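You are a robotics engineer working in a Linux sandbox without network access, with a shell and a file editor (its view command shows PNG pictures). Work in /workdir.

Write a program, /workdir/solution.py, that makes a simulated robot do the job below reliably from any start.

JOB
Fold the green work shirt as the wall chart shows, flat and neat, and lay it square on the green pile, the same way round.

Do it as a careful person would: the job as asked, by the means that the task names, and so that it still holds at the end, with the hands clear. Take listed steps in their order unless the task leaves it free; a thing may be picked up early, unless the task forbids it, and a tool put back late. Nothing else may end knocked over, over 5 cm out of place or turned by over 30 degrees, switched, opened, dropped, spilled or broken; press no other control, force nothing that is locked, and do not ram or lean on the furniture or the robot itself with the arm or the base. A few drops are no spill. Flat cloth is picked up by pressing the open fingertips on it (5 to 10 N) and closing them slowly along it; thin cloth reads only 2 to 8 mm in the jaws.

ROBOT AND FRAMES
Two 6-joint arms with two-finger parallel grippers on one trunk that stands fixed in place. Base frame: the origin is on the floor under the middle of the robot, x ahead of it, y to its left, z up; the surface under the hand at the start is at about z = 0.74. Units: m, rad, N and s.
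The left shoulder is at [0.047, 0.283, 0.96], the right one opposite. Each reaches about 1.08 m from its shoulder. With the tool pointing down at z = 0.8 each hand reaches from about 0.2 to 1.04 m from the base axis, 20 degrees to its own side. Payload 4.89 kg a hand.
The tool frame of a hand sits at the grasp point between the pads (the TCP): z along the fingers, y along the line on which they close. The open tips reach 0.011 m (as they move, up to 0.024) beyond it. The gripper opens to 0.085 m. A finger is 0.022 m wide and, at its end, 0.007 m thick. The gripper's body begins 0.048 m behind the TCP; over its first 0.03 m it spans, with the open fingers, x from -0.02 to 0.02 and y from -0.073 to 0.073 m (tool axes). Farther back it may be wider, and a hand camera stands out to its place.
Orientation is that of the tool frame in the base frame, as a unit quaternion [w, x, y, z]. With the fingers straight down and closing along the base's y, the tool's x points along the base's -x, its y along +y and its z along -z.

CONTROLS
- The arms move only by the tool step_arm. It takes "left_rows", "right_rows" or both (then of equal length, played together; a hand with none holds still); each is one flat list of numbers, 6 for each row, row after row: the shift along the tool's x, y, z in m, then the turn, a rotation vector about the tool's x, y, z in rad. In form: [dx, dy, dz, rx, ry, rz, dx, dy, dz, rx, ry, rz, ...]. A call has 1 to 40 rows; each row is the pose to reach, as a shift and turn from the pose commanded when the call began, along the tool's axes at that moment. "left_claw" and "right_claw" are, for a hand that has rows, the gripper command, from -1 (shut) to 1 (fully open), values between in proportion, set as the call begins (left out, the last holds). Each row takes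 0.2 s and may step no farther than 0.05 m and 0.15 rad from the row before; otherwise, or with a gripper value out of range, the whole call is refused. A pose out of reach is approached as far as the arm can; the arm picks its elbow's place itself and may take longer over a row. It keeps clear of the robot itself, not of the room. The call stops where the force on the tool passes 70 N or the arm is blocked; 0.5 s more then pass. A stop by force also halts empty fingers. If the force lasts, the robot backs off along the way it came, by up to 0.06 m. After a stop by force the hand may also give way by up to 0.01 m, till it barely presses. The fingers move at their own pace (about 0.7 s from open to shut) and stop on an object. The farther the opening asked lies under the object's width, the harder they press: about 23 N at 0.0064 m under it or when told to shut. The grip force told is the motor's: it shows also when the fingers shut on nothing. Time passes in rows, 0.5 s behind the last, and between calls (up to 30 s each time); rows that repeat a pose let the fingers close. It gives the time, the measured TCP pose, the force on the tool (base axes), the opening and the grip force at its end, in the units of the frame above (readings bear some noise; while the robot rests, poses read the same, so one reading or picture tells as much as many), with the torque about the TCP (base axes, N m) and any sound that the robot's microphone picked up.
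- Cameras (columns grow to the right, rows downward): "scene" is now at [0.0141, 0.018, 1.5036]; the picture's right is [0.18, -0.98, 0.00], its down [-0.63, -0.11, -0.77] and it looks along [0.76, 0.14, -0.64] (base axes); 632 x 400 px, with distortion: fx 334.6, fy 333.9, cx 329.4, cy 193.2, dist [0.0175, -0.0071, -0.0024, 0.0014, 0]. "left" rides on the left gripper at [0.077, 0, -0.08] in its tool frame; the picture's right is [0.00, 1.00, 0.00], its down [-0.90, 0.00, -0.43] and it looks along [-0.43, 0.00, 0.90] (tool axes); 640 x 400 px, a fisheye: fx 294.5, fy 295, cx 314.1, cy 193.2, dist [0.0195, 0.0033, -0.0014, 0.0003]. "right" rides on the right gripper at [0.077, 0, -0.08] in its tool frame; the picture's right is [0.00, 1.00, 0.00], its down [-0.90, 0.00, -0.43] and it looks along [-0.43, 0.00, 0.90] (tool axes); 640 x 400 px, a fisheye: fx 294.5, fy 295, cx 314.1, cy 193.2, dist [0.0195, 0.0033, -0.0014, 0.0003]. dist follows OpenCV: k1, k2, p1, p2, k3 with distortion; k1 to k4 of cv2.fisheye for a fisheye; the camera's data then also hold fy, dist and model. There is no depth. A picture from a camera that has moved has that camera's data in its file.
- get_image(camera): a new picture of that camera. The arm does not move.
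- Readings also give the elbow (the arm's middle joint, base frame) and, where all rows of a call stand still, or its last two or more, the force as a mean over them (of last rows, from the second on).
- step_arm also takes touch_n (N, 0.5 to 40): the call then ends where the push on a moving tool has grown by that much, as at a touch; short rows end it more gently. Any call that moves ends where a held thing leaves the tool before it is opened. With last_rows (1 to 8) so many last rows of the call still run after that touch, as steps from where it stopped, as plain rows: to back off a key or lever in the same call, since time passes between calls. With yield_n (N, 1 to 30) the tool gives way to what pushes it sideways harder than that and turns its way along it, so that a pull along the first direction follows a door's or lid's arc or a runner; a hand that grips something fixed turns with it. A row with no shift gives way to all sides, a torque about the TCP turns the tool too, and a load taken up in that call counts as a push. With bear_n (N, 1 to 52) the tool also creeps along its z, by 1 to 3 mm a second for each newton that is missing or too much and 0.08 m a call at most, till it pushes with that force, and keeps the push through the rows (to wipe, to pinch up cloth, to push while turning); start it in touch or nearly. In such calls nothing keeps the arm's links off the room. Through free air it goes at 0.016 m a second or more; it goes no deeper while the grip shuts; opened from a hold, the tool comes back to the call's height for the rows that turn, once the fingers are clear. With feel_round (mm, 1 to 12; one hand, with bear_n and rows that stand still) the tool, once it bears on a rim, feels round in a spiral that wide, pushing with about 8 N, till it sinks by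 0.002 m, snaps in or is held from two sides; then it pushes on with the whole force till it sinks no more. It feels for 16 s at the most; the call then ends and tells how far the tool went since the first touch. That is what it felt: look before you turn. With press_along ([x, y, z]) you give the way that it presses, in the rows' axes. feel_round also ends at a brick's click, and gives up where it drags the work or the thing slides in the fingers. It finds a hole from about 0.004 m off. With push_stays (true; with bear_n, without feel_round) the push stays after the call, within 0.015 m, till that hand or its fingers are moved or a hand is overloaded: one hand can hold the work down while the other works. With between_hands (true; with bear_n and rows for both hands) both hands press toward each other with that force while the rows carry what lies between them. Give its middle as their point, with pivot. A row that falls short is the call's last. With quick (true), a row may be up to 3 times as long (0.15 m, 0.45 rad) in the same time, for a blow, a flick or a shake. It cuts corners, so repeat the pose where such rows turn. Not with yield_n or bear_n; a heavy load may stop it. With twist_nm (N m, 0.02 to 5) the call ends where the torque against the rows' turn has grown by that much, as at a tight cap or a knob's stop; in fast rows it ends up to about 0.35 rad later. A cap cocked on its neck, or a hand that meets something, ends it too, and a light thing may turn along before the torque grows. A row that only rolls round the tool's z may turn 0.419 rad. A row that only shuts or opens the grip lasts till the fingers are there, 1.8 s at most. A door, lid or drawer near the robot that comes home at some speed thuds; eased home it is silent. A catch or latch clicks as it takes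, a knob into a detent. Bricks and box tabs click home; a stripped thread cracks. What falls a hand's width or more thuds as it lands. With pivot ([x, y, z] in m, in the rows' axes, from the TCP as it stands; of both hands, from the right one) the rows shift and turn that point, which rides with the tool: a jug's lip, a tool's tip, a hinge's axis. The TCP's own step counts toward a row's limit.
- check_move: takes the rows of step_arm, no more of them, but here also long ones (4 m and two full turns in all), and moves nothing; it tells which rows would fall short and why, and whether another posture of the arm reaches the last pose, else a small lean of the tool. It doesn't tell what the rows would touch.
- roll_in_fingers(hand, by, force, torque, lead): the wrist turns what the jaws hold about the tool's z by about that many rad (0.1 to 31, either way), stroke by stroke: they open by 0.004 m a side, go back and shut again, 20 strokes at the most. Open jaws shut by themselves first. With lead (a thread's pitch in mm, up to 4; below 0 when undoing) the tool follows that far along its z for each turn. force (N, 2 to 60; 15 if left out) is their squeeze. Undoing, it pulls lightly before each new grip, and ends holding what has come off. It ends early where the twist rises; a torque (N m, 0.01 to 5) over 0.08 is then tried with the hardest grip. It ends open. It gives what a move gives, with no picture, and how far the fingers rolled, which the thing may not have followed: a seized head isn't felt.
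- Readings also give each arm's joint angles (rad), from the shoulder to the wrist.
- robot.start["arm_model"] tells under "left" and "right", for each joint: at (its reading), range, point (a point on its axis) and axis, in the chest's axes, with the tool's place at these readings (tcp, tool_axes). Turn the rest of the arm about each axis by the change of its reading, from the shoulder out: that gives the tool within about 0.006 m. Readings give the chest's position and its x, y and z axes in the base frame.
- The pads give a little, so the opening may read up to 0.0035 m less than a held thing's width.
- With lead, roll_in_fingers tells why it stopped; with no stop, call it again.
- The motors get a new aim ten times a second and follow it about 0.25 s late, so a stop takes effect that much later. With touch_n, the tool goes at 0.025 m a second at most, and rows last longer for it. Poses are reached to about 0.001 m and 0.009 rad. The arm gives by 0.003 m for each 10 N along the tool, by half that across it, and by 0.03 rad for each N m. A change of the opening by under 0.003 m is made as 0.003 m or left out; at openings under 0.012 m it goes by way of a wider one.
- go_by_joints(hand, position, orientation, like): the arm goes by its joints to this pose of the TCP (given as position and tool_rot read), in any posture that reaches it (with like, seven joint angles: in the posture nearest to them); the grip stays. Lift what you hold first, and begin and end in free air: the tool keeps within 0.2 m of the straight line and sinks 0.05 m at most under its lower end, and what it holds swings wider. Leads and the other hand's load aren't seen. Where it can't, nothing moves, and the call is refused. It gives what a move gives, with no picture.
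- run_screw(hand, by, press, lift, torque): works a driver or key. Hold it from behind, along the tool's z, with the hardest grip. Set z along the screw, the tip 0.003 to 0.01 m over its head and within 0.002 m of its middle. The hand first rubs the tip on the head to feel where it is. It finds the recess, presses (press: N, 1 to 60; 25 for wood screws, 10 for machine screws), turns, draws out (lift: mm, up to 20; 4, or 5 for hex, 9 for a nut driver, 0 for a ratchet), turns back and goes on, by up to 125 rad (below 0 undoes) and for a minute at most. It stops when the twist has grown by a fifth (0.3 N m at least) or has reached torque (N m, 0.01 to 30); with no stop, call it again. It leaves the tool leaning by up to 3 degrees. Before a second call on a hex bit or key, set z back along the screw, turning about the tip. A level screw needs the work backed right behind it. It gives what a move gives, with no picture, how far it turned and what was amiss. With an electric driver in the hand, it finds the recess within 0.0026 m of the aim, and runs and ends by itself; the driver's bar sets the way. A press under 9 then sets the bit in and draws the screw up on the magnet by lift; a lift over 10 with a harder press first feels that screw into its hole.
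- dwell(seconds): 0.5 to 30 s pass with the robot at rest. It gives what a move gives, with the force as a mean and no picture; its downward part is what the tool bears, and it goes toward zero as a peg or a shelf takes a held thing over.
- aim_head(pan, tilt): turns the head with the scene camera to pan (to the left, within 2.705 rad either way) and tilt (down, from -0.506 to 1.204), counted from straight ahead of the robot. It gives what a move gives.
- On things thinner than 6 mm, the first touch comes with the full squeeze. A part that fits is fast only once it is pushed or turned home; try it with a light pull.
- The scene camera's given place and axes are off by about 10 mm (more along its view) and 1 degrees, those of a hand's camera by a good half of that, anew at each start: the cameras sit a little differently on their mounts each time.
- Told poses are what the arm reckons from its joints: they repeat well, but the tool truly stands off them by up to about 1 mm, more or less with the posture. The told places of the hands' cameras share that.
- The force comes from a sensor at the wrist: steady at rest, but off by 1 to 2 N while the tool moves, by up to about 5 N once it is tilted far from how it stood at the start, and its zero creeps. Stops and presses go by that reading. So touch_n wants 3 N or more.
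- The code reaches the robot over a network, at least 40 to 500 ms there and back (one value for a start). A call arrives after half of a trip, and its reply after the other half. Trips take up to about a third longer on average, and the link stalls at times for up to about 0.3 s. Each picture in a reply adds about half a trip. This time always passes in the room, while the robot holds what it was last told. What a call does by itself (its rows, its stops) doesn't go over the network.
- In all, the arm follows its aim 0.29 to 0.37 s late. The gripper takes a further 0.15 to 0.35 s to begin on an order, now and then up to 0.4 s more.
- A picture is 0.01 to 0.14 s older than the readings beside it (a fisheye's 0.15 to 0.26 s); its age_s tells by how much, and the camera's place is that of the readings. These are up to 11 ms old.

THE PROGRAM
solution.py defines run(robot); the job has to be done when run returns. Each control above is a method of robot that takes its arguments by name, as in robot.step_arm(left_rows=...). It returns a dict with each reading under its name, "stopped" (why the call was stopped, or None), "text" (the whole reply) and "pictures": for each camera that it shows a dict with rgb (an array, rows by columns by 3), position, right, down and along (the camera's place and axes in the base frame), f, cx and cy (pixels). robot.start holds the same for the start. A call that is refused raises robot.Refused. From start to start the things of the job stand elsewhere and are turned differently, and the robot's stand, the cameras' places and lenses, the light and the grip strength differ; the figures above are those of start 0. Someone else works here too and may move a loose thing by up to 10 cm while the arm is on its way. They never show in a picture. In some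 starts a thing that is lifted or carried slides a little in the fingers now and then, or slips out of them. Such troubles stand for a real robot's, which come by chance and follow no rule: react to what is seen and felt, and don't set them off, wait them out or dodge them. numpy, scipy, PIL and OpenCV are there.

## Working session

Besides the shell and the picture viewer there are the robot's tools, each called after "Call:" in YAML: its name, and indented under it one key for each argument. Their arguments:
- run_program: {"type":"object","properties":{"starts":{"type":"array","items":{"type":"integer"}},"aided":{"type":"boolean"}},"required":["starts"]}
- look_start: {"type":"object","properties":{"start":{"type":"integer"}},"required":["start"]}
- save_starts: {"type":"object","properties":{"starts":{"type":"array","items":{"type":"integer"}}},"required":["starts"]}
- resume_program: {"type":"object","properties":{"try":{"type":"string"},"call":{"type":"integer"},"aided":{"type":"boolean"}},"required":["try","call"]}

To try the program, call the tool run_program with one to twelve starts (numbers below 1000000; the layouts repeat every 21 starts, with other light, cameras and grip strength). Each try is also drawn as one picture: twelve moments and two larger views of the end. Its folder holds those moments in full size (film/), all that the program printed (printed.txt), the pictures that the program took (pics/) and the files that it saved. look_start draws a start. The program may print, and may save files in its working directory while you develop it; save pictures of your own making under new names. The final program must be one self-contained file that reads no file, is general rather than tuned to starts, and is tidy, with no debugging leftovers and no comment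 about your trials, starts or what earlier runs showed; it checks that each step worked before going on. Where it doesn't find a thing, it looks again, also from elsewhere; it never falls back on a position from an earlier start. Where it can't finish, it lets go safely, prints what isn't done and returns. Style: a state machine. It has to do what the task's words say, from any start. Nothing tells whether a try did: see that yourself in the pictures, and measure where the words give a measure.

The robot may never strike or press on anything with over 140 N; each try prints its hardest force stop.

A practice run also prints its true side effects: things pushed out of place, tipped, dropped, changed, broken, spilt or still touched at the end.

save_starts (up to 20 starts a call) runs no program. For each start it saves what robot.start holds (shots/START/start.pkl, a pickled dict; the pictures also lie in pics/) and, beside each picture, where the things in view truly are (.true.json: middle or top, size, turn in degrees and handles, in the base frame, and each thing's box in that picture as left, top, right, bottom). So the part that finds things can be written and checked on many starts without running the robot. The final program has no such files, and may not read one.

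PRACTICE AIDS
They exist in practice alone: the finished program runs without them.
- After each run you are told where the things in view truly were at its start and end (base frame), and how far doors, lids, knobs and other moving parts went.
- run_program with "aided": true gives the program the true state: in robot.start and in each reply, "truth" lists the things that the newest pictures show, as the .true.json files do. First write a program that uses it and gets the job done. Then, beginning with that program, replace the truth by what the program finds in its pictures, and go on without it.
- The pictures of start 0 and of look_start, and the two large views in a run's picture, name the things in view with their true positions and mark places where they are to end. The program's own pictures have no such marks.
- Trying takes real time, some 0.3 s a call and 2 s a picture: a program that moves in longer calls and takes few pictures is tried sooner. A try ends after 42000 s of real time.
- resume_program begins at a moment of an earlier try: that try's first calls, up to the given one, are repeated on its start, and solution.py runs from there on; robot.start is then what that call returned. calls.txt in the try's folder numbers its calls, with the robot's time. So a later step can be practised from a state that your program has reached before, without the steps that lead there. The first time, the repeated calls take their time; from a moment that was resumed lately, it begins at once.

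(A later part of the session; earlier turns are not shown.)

```bash
cd /workdir && cat src/s2_vision.py
```

```text
# ---------------------------------------------------------------- seeing

CELL = 0.0025
UNSEEN, BARE, GREEN, PALE, THING = range(5)
CLOTH_HEIGHT = 0.005


def cells(low, high, cell=CELL):
    """A grid of places on the table; the first index runs along x."""
    ranges = (np.arange(a, b, cell, dtype='f4') for a, b in zip(low, high))
    return np.stack(np.meshgrid(*ranges, indexing='ij'), -1)


def disc(radius):
    return cv2.getStructuringElement(cv2.MORPH_ELLIPSE, (2 * radius + 1, 2 * radius + 1))


def opened(mask, radius):
    return cv2.morphologyEx(mask.astype('u1'), cv2.MORPH_OPEN, disc(radius)) > 0


def closed(mask, radius):
    return cv2.morphologyEx(mask.astype('u1'), cv2.MORPH_CLOSE, disc(radius)) > 0


def grown(mask, radius):
    return cv2.dilate(mask.astype('u1'), disc(radius)) > 0


def blobs(mask, least):
    """The connected parts of a mask that have at least so many cells, the largest first."""
    _, labels, stats, _ = cv2.connectedComponentsWithStats(mask.astype('u1'))
    sizes = stats[1:, cv2.CC_STAT_AREA]
    return [labels == 1 + i for i in np.argsort(-sizes) if sizes[i] >= least]


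def border(mask):
    """The cells along the outer border of a mask's largest part, in order."""
    contours, _ = cv2.findContours(mask.astype('u1'), cv2.RETR_EXTERNAL, cv2.CHAIN_APPROX_NONE)
    return max(contours, key=cv2.contourArea)[:, 0]


def filled(mask):
    return cv2.fillPoly(np.zeros(mask.shape, 'u1'), [border(mask)], 1) > 0


class Box:
    """A rectangle on the table: its middle, the way its length points, its size, and any print on it."""

    def __init__(self, middle, angle, length, width, gear=None):
        self.middle, self.angle, self.length, self.width = np.asarray(middle, float), angle, length, width
        self.gear = gear
        self.along = heading(angle)
        self.across = left_of(self.along)

    def at(self, along, across):
        return self.middle + along * self.along + across * self.across

    def local(self, points):
        return (points - self.middle) @ np.array([self.along, self.across]).T

    def covers(self, points, margin=0.0):
        local = abs(self.local(points))
        return (local[..., 0] < self.length / 2 + margin) & (local[..., 1] < self.width / 2 + margin)

    def corners(self):
        return np.array([self.at(a * self.length / 2, b * self.width / 2) for a in (-1, 1) for b in (-1, 1)])


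class View:
    """A picture whose pixels are sorted into bare wood, green cloth and pale print."""

    def __init__(self, camera, picture, mount, wood=None):
        self.camera, self.picture = camera, picture
        self.remount(mount)
        red, green, blue = cv2.split(np.log(cv2.GaussianBlur(picture['rgb'], (0, 0), 0.8).astype('f4') + 2))
        self.light, tint = green, np.dstack([red - green, green - blue, green])
        if wood is None:
            samples = self.sample(tint, cells((0.5, -0.4), (0.9, 0.2), 0.01), 0.0).reshape(-1, 3)
            wood = np.median(samples[(samples[:, 0] > 0) & (samples[:, 2] > 4)], axis=0)
        self.wood = wood
        redder, yellower, lighter = cv2.split(tint - wood.astype('f4'))
        by_fingers = np.arange(len(green))[:, None] > picture['cy'] + 20
        self.kinds = np.select([(redder < -0.26) & (yellower > -0.25) & (green > 2.5),
                                (abs(redder - 0.035) < 0.105) & (abs(yellower - 0.03) < 0.25) & (lighter > -0.75),
                                (redder < -0.07) & (yellower > -0.42) & (lighter > -0.35),
                                by_fingers & (lighter < -0.5)],
                               [GREEN, BARE, PALE, UNSEEN], THING).astype('u1')
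        self.kinds[(self.kinds == PALE) & grown(opened(self.kinds == BARE, 1), 2)] = THING

    def pose(self, mount):
        """The camera's place and axes, given by how much it is shifted and turned on its mount."""
        axes = np.array([self.picture[name] for name in ('right', 'down', 'along')])
        return self.picture['position'] + mount[:3] @ axes, turn(mount[3:]) @ axes

    def remount(self, mount):
        self.place, self.axes = self.pose(mount)

    def pixels(self, points):
        lens, k = self.picture, np.asarray(self.picture['dist'], 'f4')
        x, y, z = np.moveaxis((points - self.place.astype('f4')) @ self.axes.T.astype('f4'), -1, 0)
        if lens['model'] == 'fisheye':
            r = np.sqrt(x * x + y * y) + 1e-9
            angle = np.arctan2(r, z)
            t, seen = angle * angle, angle < 1.05
            scale = angle * (1 + t * (k[0] + t * (k[1] + t * (k[2] + t * k[3])))) / r
            u, v = x * scale, y * scale
        else:
            x, y = x / np.maximum(z, 1e-3), y / np.maximum(z, 1e-3)
            t = x * x + y * y
            scale, seen = 1 + t * (k[0] + t * (k[1] + t * k[4])), (z > 0) & (t < 2.2)
            u = x * scale + 2 * k[2] * x * y + k[3] * (t + 2 * x * x)
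            v = y * scale + 2 * k[3] * x * y + k[2] * (t + 2 * y * y)
        return (np.where(seen, u * lens['f'] + lens['cx'], -9).astype('f4'),
                np.where(seen, v * lens['fy'] + lens['cy'], -9).astype('f4'))

    def sample(self, image, grid, height):
        """What an image of this view shows at a grid's places, at a height over the table."""
        u, v = self.pixels(np.dstack([grid, np.full(grid.shape[:2], TABLE + height, 'f4')]))
        return cv2.remap(image, u, v, cv2.INTER_NEAREST if image.dtype == np.uint8 else cv2.INTER_LINEAR)

    def lifted(self, points, height, to):
        """Where the lines of sight to points at one height pass another height."""
        over = self.place[2] - TABLE
        return self.place[:2] + (points - self.place[:2]) * ((over - to) / (over - height))

    def plan(self, grid, height):
        return self.sample(self.kinds, grid, height)


class Eyes:
    """Takes views, with what is known about each camera's mount and colour cast."""

    def __init__(self, robot):
        self.robot = robot
        self.mounts = {camera: np.zeros(6) for camera in robot.start['pictures']}
        self.first = {camera: View(camera, picture, self.mounts[camera])
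                      for camera, picture in robot.start['pictures'].items()}

    def view(self, camera):
        picture = self.robot.get_image(camera=camera)['pictures'][camera]
        return View(camera, picture, self.mounts[camera], self.first[camera].wood)


def grain(view, grid):
    """The wood's grain as a view shows it, and where it shows any."""
    steep = np.linalg.norm(grid - view.place[:2], axis=2) < 1.25 * (view.place[2] - TABLE)
    valid = (~grown(~closed(view.plan(grid, 0.0) == BARE, 1), 4) & steep).astype('f4')
    light = view.sample(view.light, grid, 0.0) * valid

    def mean(sigma):
        return cv2.GaussianBlur(light, (0, 0), sigma) / (cv2.GaussianBlur(valid, (0, 0), sigma) + 1e-6)
    return np.clip(mean(1.0) - mean(5.0), -0.03, 0.03) * valid, valid


def grain_matches(first, second, reach, half=24):
    """Patches of grain that two views share: (cell, shift in cells, weight matrix) for each."""
    (a, a_valid), (b, b_valid) = first, second
    shared = cv2.blur(a_valid * b_valid, (2 * half, 2 * half))
    rim = half + reach
    for i, j in itertools.product(range(rim, a.shape[0] - rim, 28), range(rim, a.shape[1] - rim, 28)):
        if shared[i, j] < 0.85:
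            continue
        score = cv2.matchTemplate(b[i - rim:i + rim, j - rim:j + rim], a[i - half:i + half, j - half:j + half],
                                  cv2.TM_CCOEFF_NORMED)
        p, q = np.unravel_index(score.argmax(), score.shape)
        if score[p, q] < 0.45 or min(p, q) < 1 or max(p, q) > 2 * reach - 1:
            continue
        s = score[p - 1:p + 2, q - 1:q + 2].astype(float)
        mixed = (s[0, 2] + s[2, 0] - s[0, 0] - s[2, 2]) / 4
        bend = np.array([[2 * s[1, 1] - s[0, 1] - s[2, 1], mixed], [mixed, 2 * s[1, 1] - s[1, 0] - s[1, 2]]])
        if np.linalg.eigvalsh(bend)[0] > 0.003:
            offset = np.linalg.solve(bend, [(s[2, 1] - s[0, 1]) / 2, (s[1, 2] - s[1, 0]) / 2])
            yield (i, j), vec(p, q) - reach + offset, np.linalg.cholesky(bend / (1.1 - s[1, 1])).T


def calibrate(views, mounts):
    """Find how the hand cameras really sit, so that all views agree about the wood's grain."""
    grid = cells((0.15, -0.9), (1.25, 0.65))
    spread = np.tile(np.repeat([0.004, 0.007], 3), 2)
    for reach in (9, 4):
        grains = [grain(view, grid) for view in views]
        matches = [(m, n, grid[cell], grid[cell] + shift * CELL, weight)
                   for m, n in itertools.combinations(range(len(views)), 2)
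                   for cell, shift, weight in grain_matches(grains[m], grains[n], reach)]
        if len(matches) < 10:
            return False
        m, n, here, there, weights = (np.array(column) for column in zip(*matches))
        rays = [np.array([views[v].axes @ (above(p, 0.0) - views[v].place) for v, p in zip(which, points)])
                for which, points in ((m, here), (n, there))]

        def misfit(guess):
            trial = dict(zip(HANDS, (guess * spread).reshape(2, 6)))
            places, axes = (np.array(column) for column in zip(*(v.pose(trial[v.camera]) for v in views)))
            hits = []
            for which, ray in zip((m, n), rays):
                way = np.einsum('ni,nij->nj', ray, axes[which])
                hits.append(places[which, :2] + way[:, :2] * (TABLE - places[which, 2:]) / way[:, 2:])
            return np.r_[np.einsum('nij,nj->ni', weights, (hits[0] - hits[1]) / CELL).ravel() * 2, guess * 0.5]
        guess = np.concatenate([mounts[hand] for hand in HANDS]) / spread
        for loss in ('soft_l1', 'cauchy'):
            guess = least_squares(misfit, guess, loss=loss, max_nfev=25).x
        mounts.update(zip(HANDS, (guess * spread).reshape(2, 6)))
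        for view in views:
            view.remount(mounts[view.camera])
    return True


def find_room(views, room):
    """Fill in the table's edges from where bare wood is seen."""
    grid = cells((0.05, -1.3), (1.45, 0.9), 0.005)
    bare = blobs(opened(np.any([view.plan(grid, 0.0) == BARE for view in views], axis=0), 1), 4000)
    if not bare:
        return False
    x, y = grid[:, 0, 0], grid[0, :, 1]
    rows, columns = x[bare[0].sum(1) > 50], y[bare[0].sum(0) > 12]
    room.front, room.back, room.wall = float(rows[0]), float(rows[-1]) - 0.01, float(columns[0]) + 0.02
    return True


def find_clutter(views, room):
    """Fill in where the other things on the table begin, left of the pile."""
    grid = cells((room.front + 0.025, room.right + 0.3), (room.front + 0.66, room.right + 1.1), 0.005)
    plans = np.array([view.plan(grid, 0.003) for view in views])
    bare = opened((plans == BARE).any(0), 1)
    cloth = grown(opened((plans == GREEN).any(0) & ~bare, 2), 6)
    things = blobs(opened(((plans >= PALE).sum(0) >= 2) & ~bare & ~cloth, 1), 10)
    points = np.vstack([grid[thing] for thing in things] + [grid[-1, -1]])
    room.left = float(points[:, 1].min())
    room.tall = max(float(points[points[:, 0] > room.front + 0.42, 1].min()) - 0.02, room.left)


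class Print:
    """The gear on a shirt's chest: its middle, its height, and its turn (to within a tooth) if it lies whole."""

    TEETH, AREA = 12, 0.0085

    def __init__(self, middle, height, spin):
        self.middle, self.height, self.spin = middle, height, spin

    def angle_near(self, angle):
        return angle + wrap(self.spin - angle, 2 * np.pi / self.TEETH)


def prints_in(view, grid, height, allowed):
    """Pale patches amid green in one view: (merit, middle, gear phase or None) for each."""
    plan = view.plan(grid, height)
    found = []
    for patch in blobs(closed(opened(plan == PALE, 1), 3), 40)[:8]:
        shape = filled(patch)
        middle, area = grid[shape].mean(0), shape.sum() * CELL ** 2
        amid = (plan[grown(shape, 5) & ~grown(shape, 2)] == GREEN).mean()
        if area < 1.6 * Print.AREA and amid > 0.3 and allowed(middle):
            spokes = grid[grown(shape, 2) & (plan == PALE)] - middle
            phase = np.exp(1j * Print.TEETH * np.arctan2(spokes[:, 1], spokes[:, 0])).mean()
            whole = amid > 0.9 and area > 0.65 * Print.AREA and abs(phase) > 0.03
            found.append((area * amid ** 2 * (1 + 3 * whole), middle, phase if whole else None))
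    return found


def find_print(views, grid, height, allowed=lambda middle: True):
    """The best print on a grid, located by all the views that show it; None if there is none."""
    seen = [(max(found, key=lambda f: f[0]), view) for view in views
            for found in [prints_in(view, grid, height, allowed)] if found]
    if not seen:
        return None
    (top, anchor, phase), _ = max(seen, key=lambda s: s[0][0])
    seen = [(f, view) for f, view in seen if f[0] > 0.3 * top and norm(f[1] - anchor) < 0.1]
    weights = np.array([f[0] / top for f, _ in seen])[:, None]

    def sightings(at):
        return np.array([view.lifted(f[1], height, at) for f, view in seen])

    def middle(at):
        return (weights * sightings(at)).sum(0) / weights.sum()
    doubt = 0.012 if phase is None else 0.002
    at = min(np.arange(0.004, 0.15, 0.002),
             key=lambda h: (weights * (sightings(h) - middle(h)) ** 2).sum() / doubt ** 2 + ((h - height) / 0.02) ** 2)
    spin = None if phase is None else np.angle(sum(f[2] for f, _ in seen if f[2] is not None)) / Print.TEETH
    return Print(middle(at), float(at), spin)


def footprint(views, grid, height):
    """Where a flat green thing of this height stands: no view sees wood at its foot or at its top."""
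    plans = np.array([view.plan(grid, at) for view in views for at in (0.004, height - 0.004)])
    return opened((plans == GREEN).any(0) & ~(plans == BARE).any(0), 2)


def find_pile(views, grid):
    """The pile's top shirt as a box whose length points to the collar, with its print; None if unseen."""
    gear = find_print(views, grid, 0.04)
    if gear is None or gear.spin is None:
        return None
    grid = cells(gear.middle - 0.3, gear.middle + 0.3)
    stands = footprint(views, grid, gear.height) | (np.linalg.norm(grid - gear.middle, axis=2) < 0.09)

    def fit(angle):
        inside = Box(gear.middle, angle, 0.28, FOLDED_WIDTH - 0.015).covers(grid)
        beside = Box(gear.middle, angle, 0.28, FOLDED_WIDTH + 0.06).covers(grid) & ~inside
        return stands[inside].sum() - stands[beside].sum()
    angles = np.arange(-0.7, 0.7, 0.02)
    angle = float(angles[cv2.GaussianBlur(np.array([fit(a) for a in angles], float), (0, 0), 2).argmax()])
    box = Box(gear.middle, angle, 0.5, 0.2)
    near, far = np.percentile(box.local(grid[stands & box.covers(grid)])[:, 0], [0.5, 99.8])
    pile = Box(box.at((near + far) / 2, 0.0), angle, far - near, FOLDED_WIDTH, gear)
    return pile if abs(pile.length - FOLDED_LENGTH) < 0.05 else None


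class Shape:
    """The shirt's outline on the table, merged from several views, without what the pile covers or hides."""

    def __init__(self, views, room):
        pile, grid = room.pile, cells((room.front - 0.02, room.wall), (room.back, room.left + 0.25))
        plans = np.array([view.plan(grid, CLOTH_HEIGHT) for view in views])
        bare, on_pile = (plans == BARE).any(0), pile.covers(grid, 0.025)
        for plan, view in zip(plans, views):
            plan[on_pile | pile.covers(view.lifted(grid, CLOTH_HEIGHT, pile.gear.height), 0.015)] = UNSEEN
        green = opened((plans == GREEN).any(0) & ~bare, 1)
        pale = (plans == PALE).any(0) & ~bare & grown(green, 12) & (grid[..., 1] < room.left - 0.01)
        parts = blobs(opened(closed(green | pale, 2) & ~bare, 1), 1500)
        if not parts:
            raise Unlike('the shirt is not in sight')
        mask = filled(max(parts, key=lambda part: (part & green).sum()))
        columns, rows = border(mask).T
        self.views, self.grid, self.mask, self.points = views, grid, mask, grid[mask].astype(float)
        self.outline, self.free = grid[rows, columns].astype(float), grown(bare, 4)[rows, columns]
        self.middle, self.area = self.points.mean(0), len(self.points) * CELL ** 2

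    def covers(self, point):
        i, j = np.round((point - self.grid[0, 0]) / CELL).astype(int)
        return 0 <= i < self.mask.shape[0] and 0 <= j < self.mask.shape[1] and bool(self.mask[i, j])

    def find_print(self, height):
        grid = cells(self.points.min(0) - 0.08, self.points.max(0) + 0.08)
        return find_print(self.views, grid, height,
                          lambda middle: np.linalg.norm(self.points - middle, axis=1).min() < 0.02)

    def tip(self, score, reach=0.05):
        """The free outline point where a score is highest, and the way into the cloth from there."""
        values = np.where(self.free, score(self.outline), -np.inf)
        if not np.isfinite(values.max()):
            raise Unlike('no free edge of the shirt is in sight')
        best = self.outline[values.argmax()]
        point = self.outline[(values > values.max() - 0.003) & (np.linalg.norm(self.outline - best, axis=1) < 0.03)].mean(0)
        return point, unit(self.points[np.linalg.norm(self.points - point, axis=1) < reach].mean(0) - point)

    def profile(self, origin, along, outward, low, high):
        """How far the cloth reaches outward from a line, centimetre by centimetre along it."""
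        t, r = (self.outline - origin) @ along, (self.outline - origin) @ outward
        rows = []
        for at in np.arange(low, high, 0.01):
            near = np.flatnonzero(abs(t - at) < 0.005)
            if len(near) and self.free[near[r[near].argmax()]]:
                rows.append((at, r[near].max() + CELL / 2))
        return np.array(rows).reshape(-1, 2)

    def edge(self, origin, along, outward, low, high):
        """The straight line that fits such a profile: (its point abreast of the origin, its direction)."""
        t, r = self.profile(origin, along, outward, low, high).T
        if len(t) < 6:
            raise Unlike('an edge of the shirt is not in sight')
        i, j = np.triu_indices(len(t), len(t) // 3)
        slope = np.median((r[j] - r[i]) / (t[j] - t[i]))
        return origin + outward * np.median(r - slope * t), unit(along + slope * outward)
```

```bash
cd /workdir && ls sim dev runs && wc -l sim/*.py && cat sim/go.py && cat sim/four.sh
```

```text
dev:
base0.py
c1.py
c2.py
e1.py
e2.py
e3.py
fake0.py
g1.py
hang.py
kin0.py
lg.py
mkdebug.py
mont.py
o1.py
ov.py
pm.py
rv.py
short.py
short2.py
stage.py
t.py
util.py
v1.py
v2.py
v3.py
vis0.py

runs:
003_start0
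004_start13
004_start15
004_start3
005_start0
005_start10
005_start13
005_start14
005_start15
005_start16
005_start19
005_start3
005_start4
005_start5
005_start6
005_start7
006_start0
006_start1
006_start12
006_start13
006_start17
006_start18
006_start19
006_start20
006_start3
006_start4
006_start5
006_start8
007_start0
007_start1
007_start12
007_start13
007_start17
007_start18
007_start19
007_start20
007_start3
007_start4
007_start5
007_start8

sim:
cloth.py
dbg.py
ends.py
four.sh
go.py
jit.py
kern.py
var.py
world.py
x0.py
x1.py
x2.py
x3.py
x4.py
   57 sim/cloth.py
    6 sim/dbg.py
    8 sim/ends.py
  116 sim/go.py
  148 sim/jit.py
  172 sim/kern.py
    5 sim/var.py
  246 sim/world.py
   28 sim/x0.py
   32 sim/x1.py
   23 sim/x2.py
   23 sim/x3.py
   13 sim/x4.py
  877 total
"""go.py starts [key=value ...]: run the sources in my simulator. begin=/until= state names, every= film period, view="""
import sys,time,subprocess,traceback,io,contextlib,copy
from world import *
STATES='survey take_heap take_any take_packet take_tail pinch_tail lay_diagonal take_collar hand_over take_hem lay_half_folded take_second_corner hang_by_hem swap_hands take_shoulder lay_face_down fold_second_side fold_hem_up turn_over square_up check'.split()
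TAB=(-.222,.016)
class Until(BaseException): pass
def freeze(o,G):
    if type(o).__name__ in G and isinstance(G[type(o).__name__],type) and type(o).__module__=='builtins' or type(o).__name__ in('Box','Print','Room','Arms','Eyes','View','Job','Hold','Aim'):
        return ('__obj__',type(o).__name__,{k:freeze(v,G) for k,v in o.__dict__.items() if k not in('robot','room','shape') and not callable(v)})
    if type(o) is dict: return {k:freeze(v,G) for k,v in o.items()}
    return o
def thaw(o,G):
    if isinstance(o,tuple) and len(o)==3 and isinstance(o[0],str) and o[0]=='__obj__':
        x=G[o[1]].__new__(G[o[1]]); x.__dict__.update({k:thaw(v,G) for k,v in o[2].items()}); return x
    if type(o) is dict: return {k:thaw(v,G) for k,v in o.items()}
    return o
def folds(s):
    c=s.c; x=c.x[:,:2]; uv=c.uv; out=[]
    a,b=c.at(0,.36),c.at(0,.62); up=unit(x[b]-x[a]); ac=left_of(up)
    for y in(.03,.2,.36,.5,.6):
        k=np.where(abs(uv[:,1]-y)<.012)[0]; r=x[k]@ac; out.append('%.0f..%.0f(%.0f)'%(uv[k[r.argmin()],0]*1000,uv[k[r.argmax()],0]*1000,np.ptp(r)*1000))
    t=x@up; return ' '.join(out)+' len %.0f top %.0f'%(np.ptp(t)*1000,(c.x[:,2].max()-.74)*1000)
def trial(n,cheat=True,slips=(),seed=None,par={},over={},verbose=True,film=True,mut=.5,begin=None,until=None,every=0,view='top',zoom=1.6,tag='',skip=0,lax=True,debug=False):
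    G={}; exec(compile(''.join(open('/workdir/src/'+f).read() for f in('s1_geom.py','s2_vision.py','s3_motion.py','s4_states.py')),'/workdir/built.py','exec'),G); G.update(over)
    if debug:
        os.chdir('/tmp'); G={}; exec(compile(open('/workdir/solution.py').read(),'/workdir/solution.py','exec'),G); lax=False
    if lax:
        def expect(c,m):
            if not c:
                print('       UNLIKE',m)
                if not any(k in m for k in('width','one side in')): raise G['Unlike'](m)
        G['expect']=expect
    out='/tmp/sim%d%s'%(n,tag); os.makedirs(out,exist_ok=True); s=Sim(n,out=out,seed=seed,par=par,mut=mut); J=G['Job']; job=J(s); log=[]
    if begin:
        sd,jd,rd=pickle.load(open(f'{out}/{begin}.pkl','rb')); s.__dict__.update(sd); s.film=[]; s.warn=[]; job.__dict__.update(thaw(jd,G).__dict__); job.room=job.arms.room=thaw(rd,G); job.arms.robot=job.eyes.robot=s
        s.par.update(par); s.mut=mut; s.boxes()
    s.slips=list(slips); t00=s.t
    def centre(): x=s.c.x[:,:3]; return (x.max(0)+x.min(0))/2
    if every:
        tick=s.tick; nxt=[s.t+skip]
        def tk():
            tick()
            if s.t>=nxt[0] and s.quiet<5:
                nxt[0]=s.t+every
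                for v in view.split(','): s.snap(log[-1],v,at=centre(),zoom=zoom)
        s.tick=tk
    def wrapstate(name):
        f=getattr(J,name)
        def g(self,*a):
            if name not in log and name!=begin and name!='survey' and not debug:
                pickle.dump(({k:v for k,v in s.__dict__.items() if not callable(v) and k not in('film','ray','wood','start')},freeze(job,G),freeze(job.room,G)),open(f'{out}/{name}.pkl','wb'))
            if verbose: print('%6.1f %s'%(s.t,name),folds(s) if name in('fold_second_side','fold_hem_up','turn_over') else s.score() if name=='square_up' else '')
            if name==until and log: raise Until
            log.append(name)
            try: return f(self,*a)
            finally:
                if film and not every and name not in('survey','take_heap'): s.snap(name)
        g.__name__=name; setattr(J,name,g)
    for name in STATES:
        if hasattr(J,name): wrapstate(name)
    if begin: J.survey=lambda self:getattr(self,begin)
    ld=J.lay_doubled; J.lay_doubled=lambda self,least:ld(self,least*.9)
    st=G['Arms'].stretch; fresh=[1] if begin and begin not in('take_heap','lay_half_folded') else []
    def stretch(self,most):
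        if cheat and log[-1]=='lay_half_folded' and not fresh:
            fresh.append(1); s.cheating=False; c=s.c; a,b=vec(*TAB),vec(0,.50); c.w[:]=1; c.v[:]=0
            pl,pr=[s.pose[h][0]+s.pose[h][1][:,2]*.018 for h in HANDS]; e=unit(b-a); t=(c.uv-a)@e/norm(b-a); r=(c.uv-a)@left_of(e)
            E=pr-pl; N=unit(np.cross([0,0,1],E)); c.x[:,:3]=pl+t[:,None]*E+np.outer(r*.6,N)+np.outer(-.8*abs(r)-.10*np.sin(np.pi*np.clip(t,0,1)),[0,0,1]); c.p[:]=c.x
            for h,uv in((LEFT,a),(RIGHT,b)):
                k=np.where(np.linalg.norm(c.uv-uv,axis=1)<.018)[0]; p,R=s.pose[h]; c.w[k]=0; q=(c.x[k,:3]-p)@R
                s.grip[h]=dict(k=k,fixed=q); s.minw[h]=s.wid[h]=.004
            t0=s.t
            for d,T in((400,.3),(60,.6),(15,1.),(3,.5)): c.damp=d; s.quiet=-200; s.idle(T)
            s.quiet=0; s.t=t0
        if cheat and log[-1]=='hang_by_hem' and all(s.grip.values()):
            c=s.c; us={h:c.uv[s.grip[h]['k']].mean(0) for h in HANDS}
            if all(abs(u[0])>.19 and u[1]<.05 for u in us.values()):
                a,b=[vec(np.sign(us[h][0])*.232,.006) for h in HANDS]; c.w[:]=1; c.v[:]=0
                pl,pr=[s.pose[h][0]+s.pose[h][1][:,2]*.015 for h in HANDS]; t=(c.uv[:,0]-a[0])/(b[0]-a[0]); E=pr-pl; N=unit(np.cross([0,0,1],E)); sg=s.rg.choice([-1,1])
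                c.x[:,:3]=pl+t[:,None]*E+np.outer(-(c.uv[:,1]-.006),[0,0,1])+np.outer(sg*.08*np.sin(np.pi*np.clip(t,-.2,1.2)),N); c.p[:]=c.x
                for h,uv in((LEFT,a),(RIGHT,b)):
                    k=np.array([c.at(*uv)]); p,R=s.pose[h]; c.w[k]=0; s.grip[h]=dict(k=k,fixed=vec(0,0,.015)[None])
                t0=s.t
                for d,T in((400,.3),(60,.6),(15,1.),(3,.5)): c.damp=d; s.quiet=-200; s.idle(T)
                s.quiet=0; s.t=t0
        r=st(self,most)
        if verbose: print('       stretch %.3f'%r,{h:s.c.uv[s.grip[h]['k']].mean(0).round(3) for h in HANDS if s.grip[h]})
        if film and not every and log[-1]!='lay_half_folded': s.snap('stretch','front')
        return r
    G['Arms'].stretch=stretch
    if cheat and not fresh:
        close=s.close; done=set(); s.cheating=True
        def cl(h):
            if log[-1]=='take_heap' and h not in done and not fresh:
                done.add(h); c=s.c; p,R=s.pose[h]; k=np.argsort(np.linalg.norm(c.x[:,:3]-p,axis=1))[:3] if h==RIGHT else np.array([c.at(*TAB)])
                s.grip[h]=dict(k=k,fixed=(c.x[k,:3]-p)@R*.3+[0,0,.012]); c.w[k]=0; s.minw[h]=.004
            else: close(h)
        s.close=cl
    t=time.time()
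    try:
        if debug: G['Job']=lambda r:(job.__init__(r),job)[1]; G['run'](s)
        else: job.run()
    except Until: pass
    except Exception: traceback.print_exc()
    r=job.room
    if verbose and not begin: print('room',np.round([r.front-s.xf,r.back-s.xf-.8,r.wall-s.yw,r.left-s.yp,r.tall-s.yp],3),'pile',r.pile and (r.pile.middle-s.pile[0]).round(3),r.pile and round(r.pile.angle-s.pile[1],3))
    s.idle(1); print(n,log[-1],s.score() if not until else folds(s),'wall %.0f'%(time.time()-t),s.warn,flush=True); s.snap('end',at=centre(),zoom=2 if not until else zoom); s.snap('end','iso',at=centre(),zoom=2 if not until else zoom)
    pickle.dump(s.film,open(out+'/film.pkl','wb'))
    sheet(s.film[-20:],'/workdir/pics/s%d.png'%n,4 if len(s.film)<=16 else 5); return s,job,G
if __name__=='__main__':
    subprocess.run('/workdir/build.sh')
    def val(x):
        try: return eval(x,{})
        except Exception: return x
    kw={a.split('=')[0]:val(a.split('=',1)[1]) for a in sys.argv[2:]}
    for n in eval('['+sys.argv[1]+']'): trial(n,**kw)
#!/bin/bash
# four.sh "a,b" "c,d" args...
a=$1; b=$2; shift; shift
(python go.py $a "$@" > /tmp/o1 2>&1 & python go.py $b "$@" > /tmp/o2 2>&1; wait); cat /tmp/o1 /tmp/o2 | grep -v '^ *[0-9.]* [a-z_]* $\|^room\|0.52[0-9] {\|^Not done' | cut -c1-220
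```

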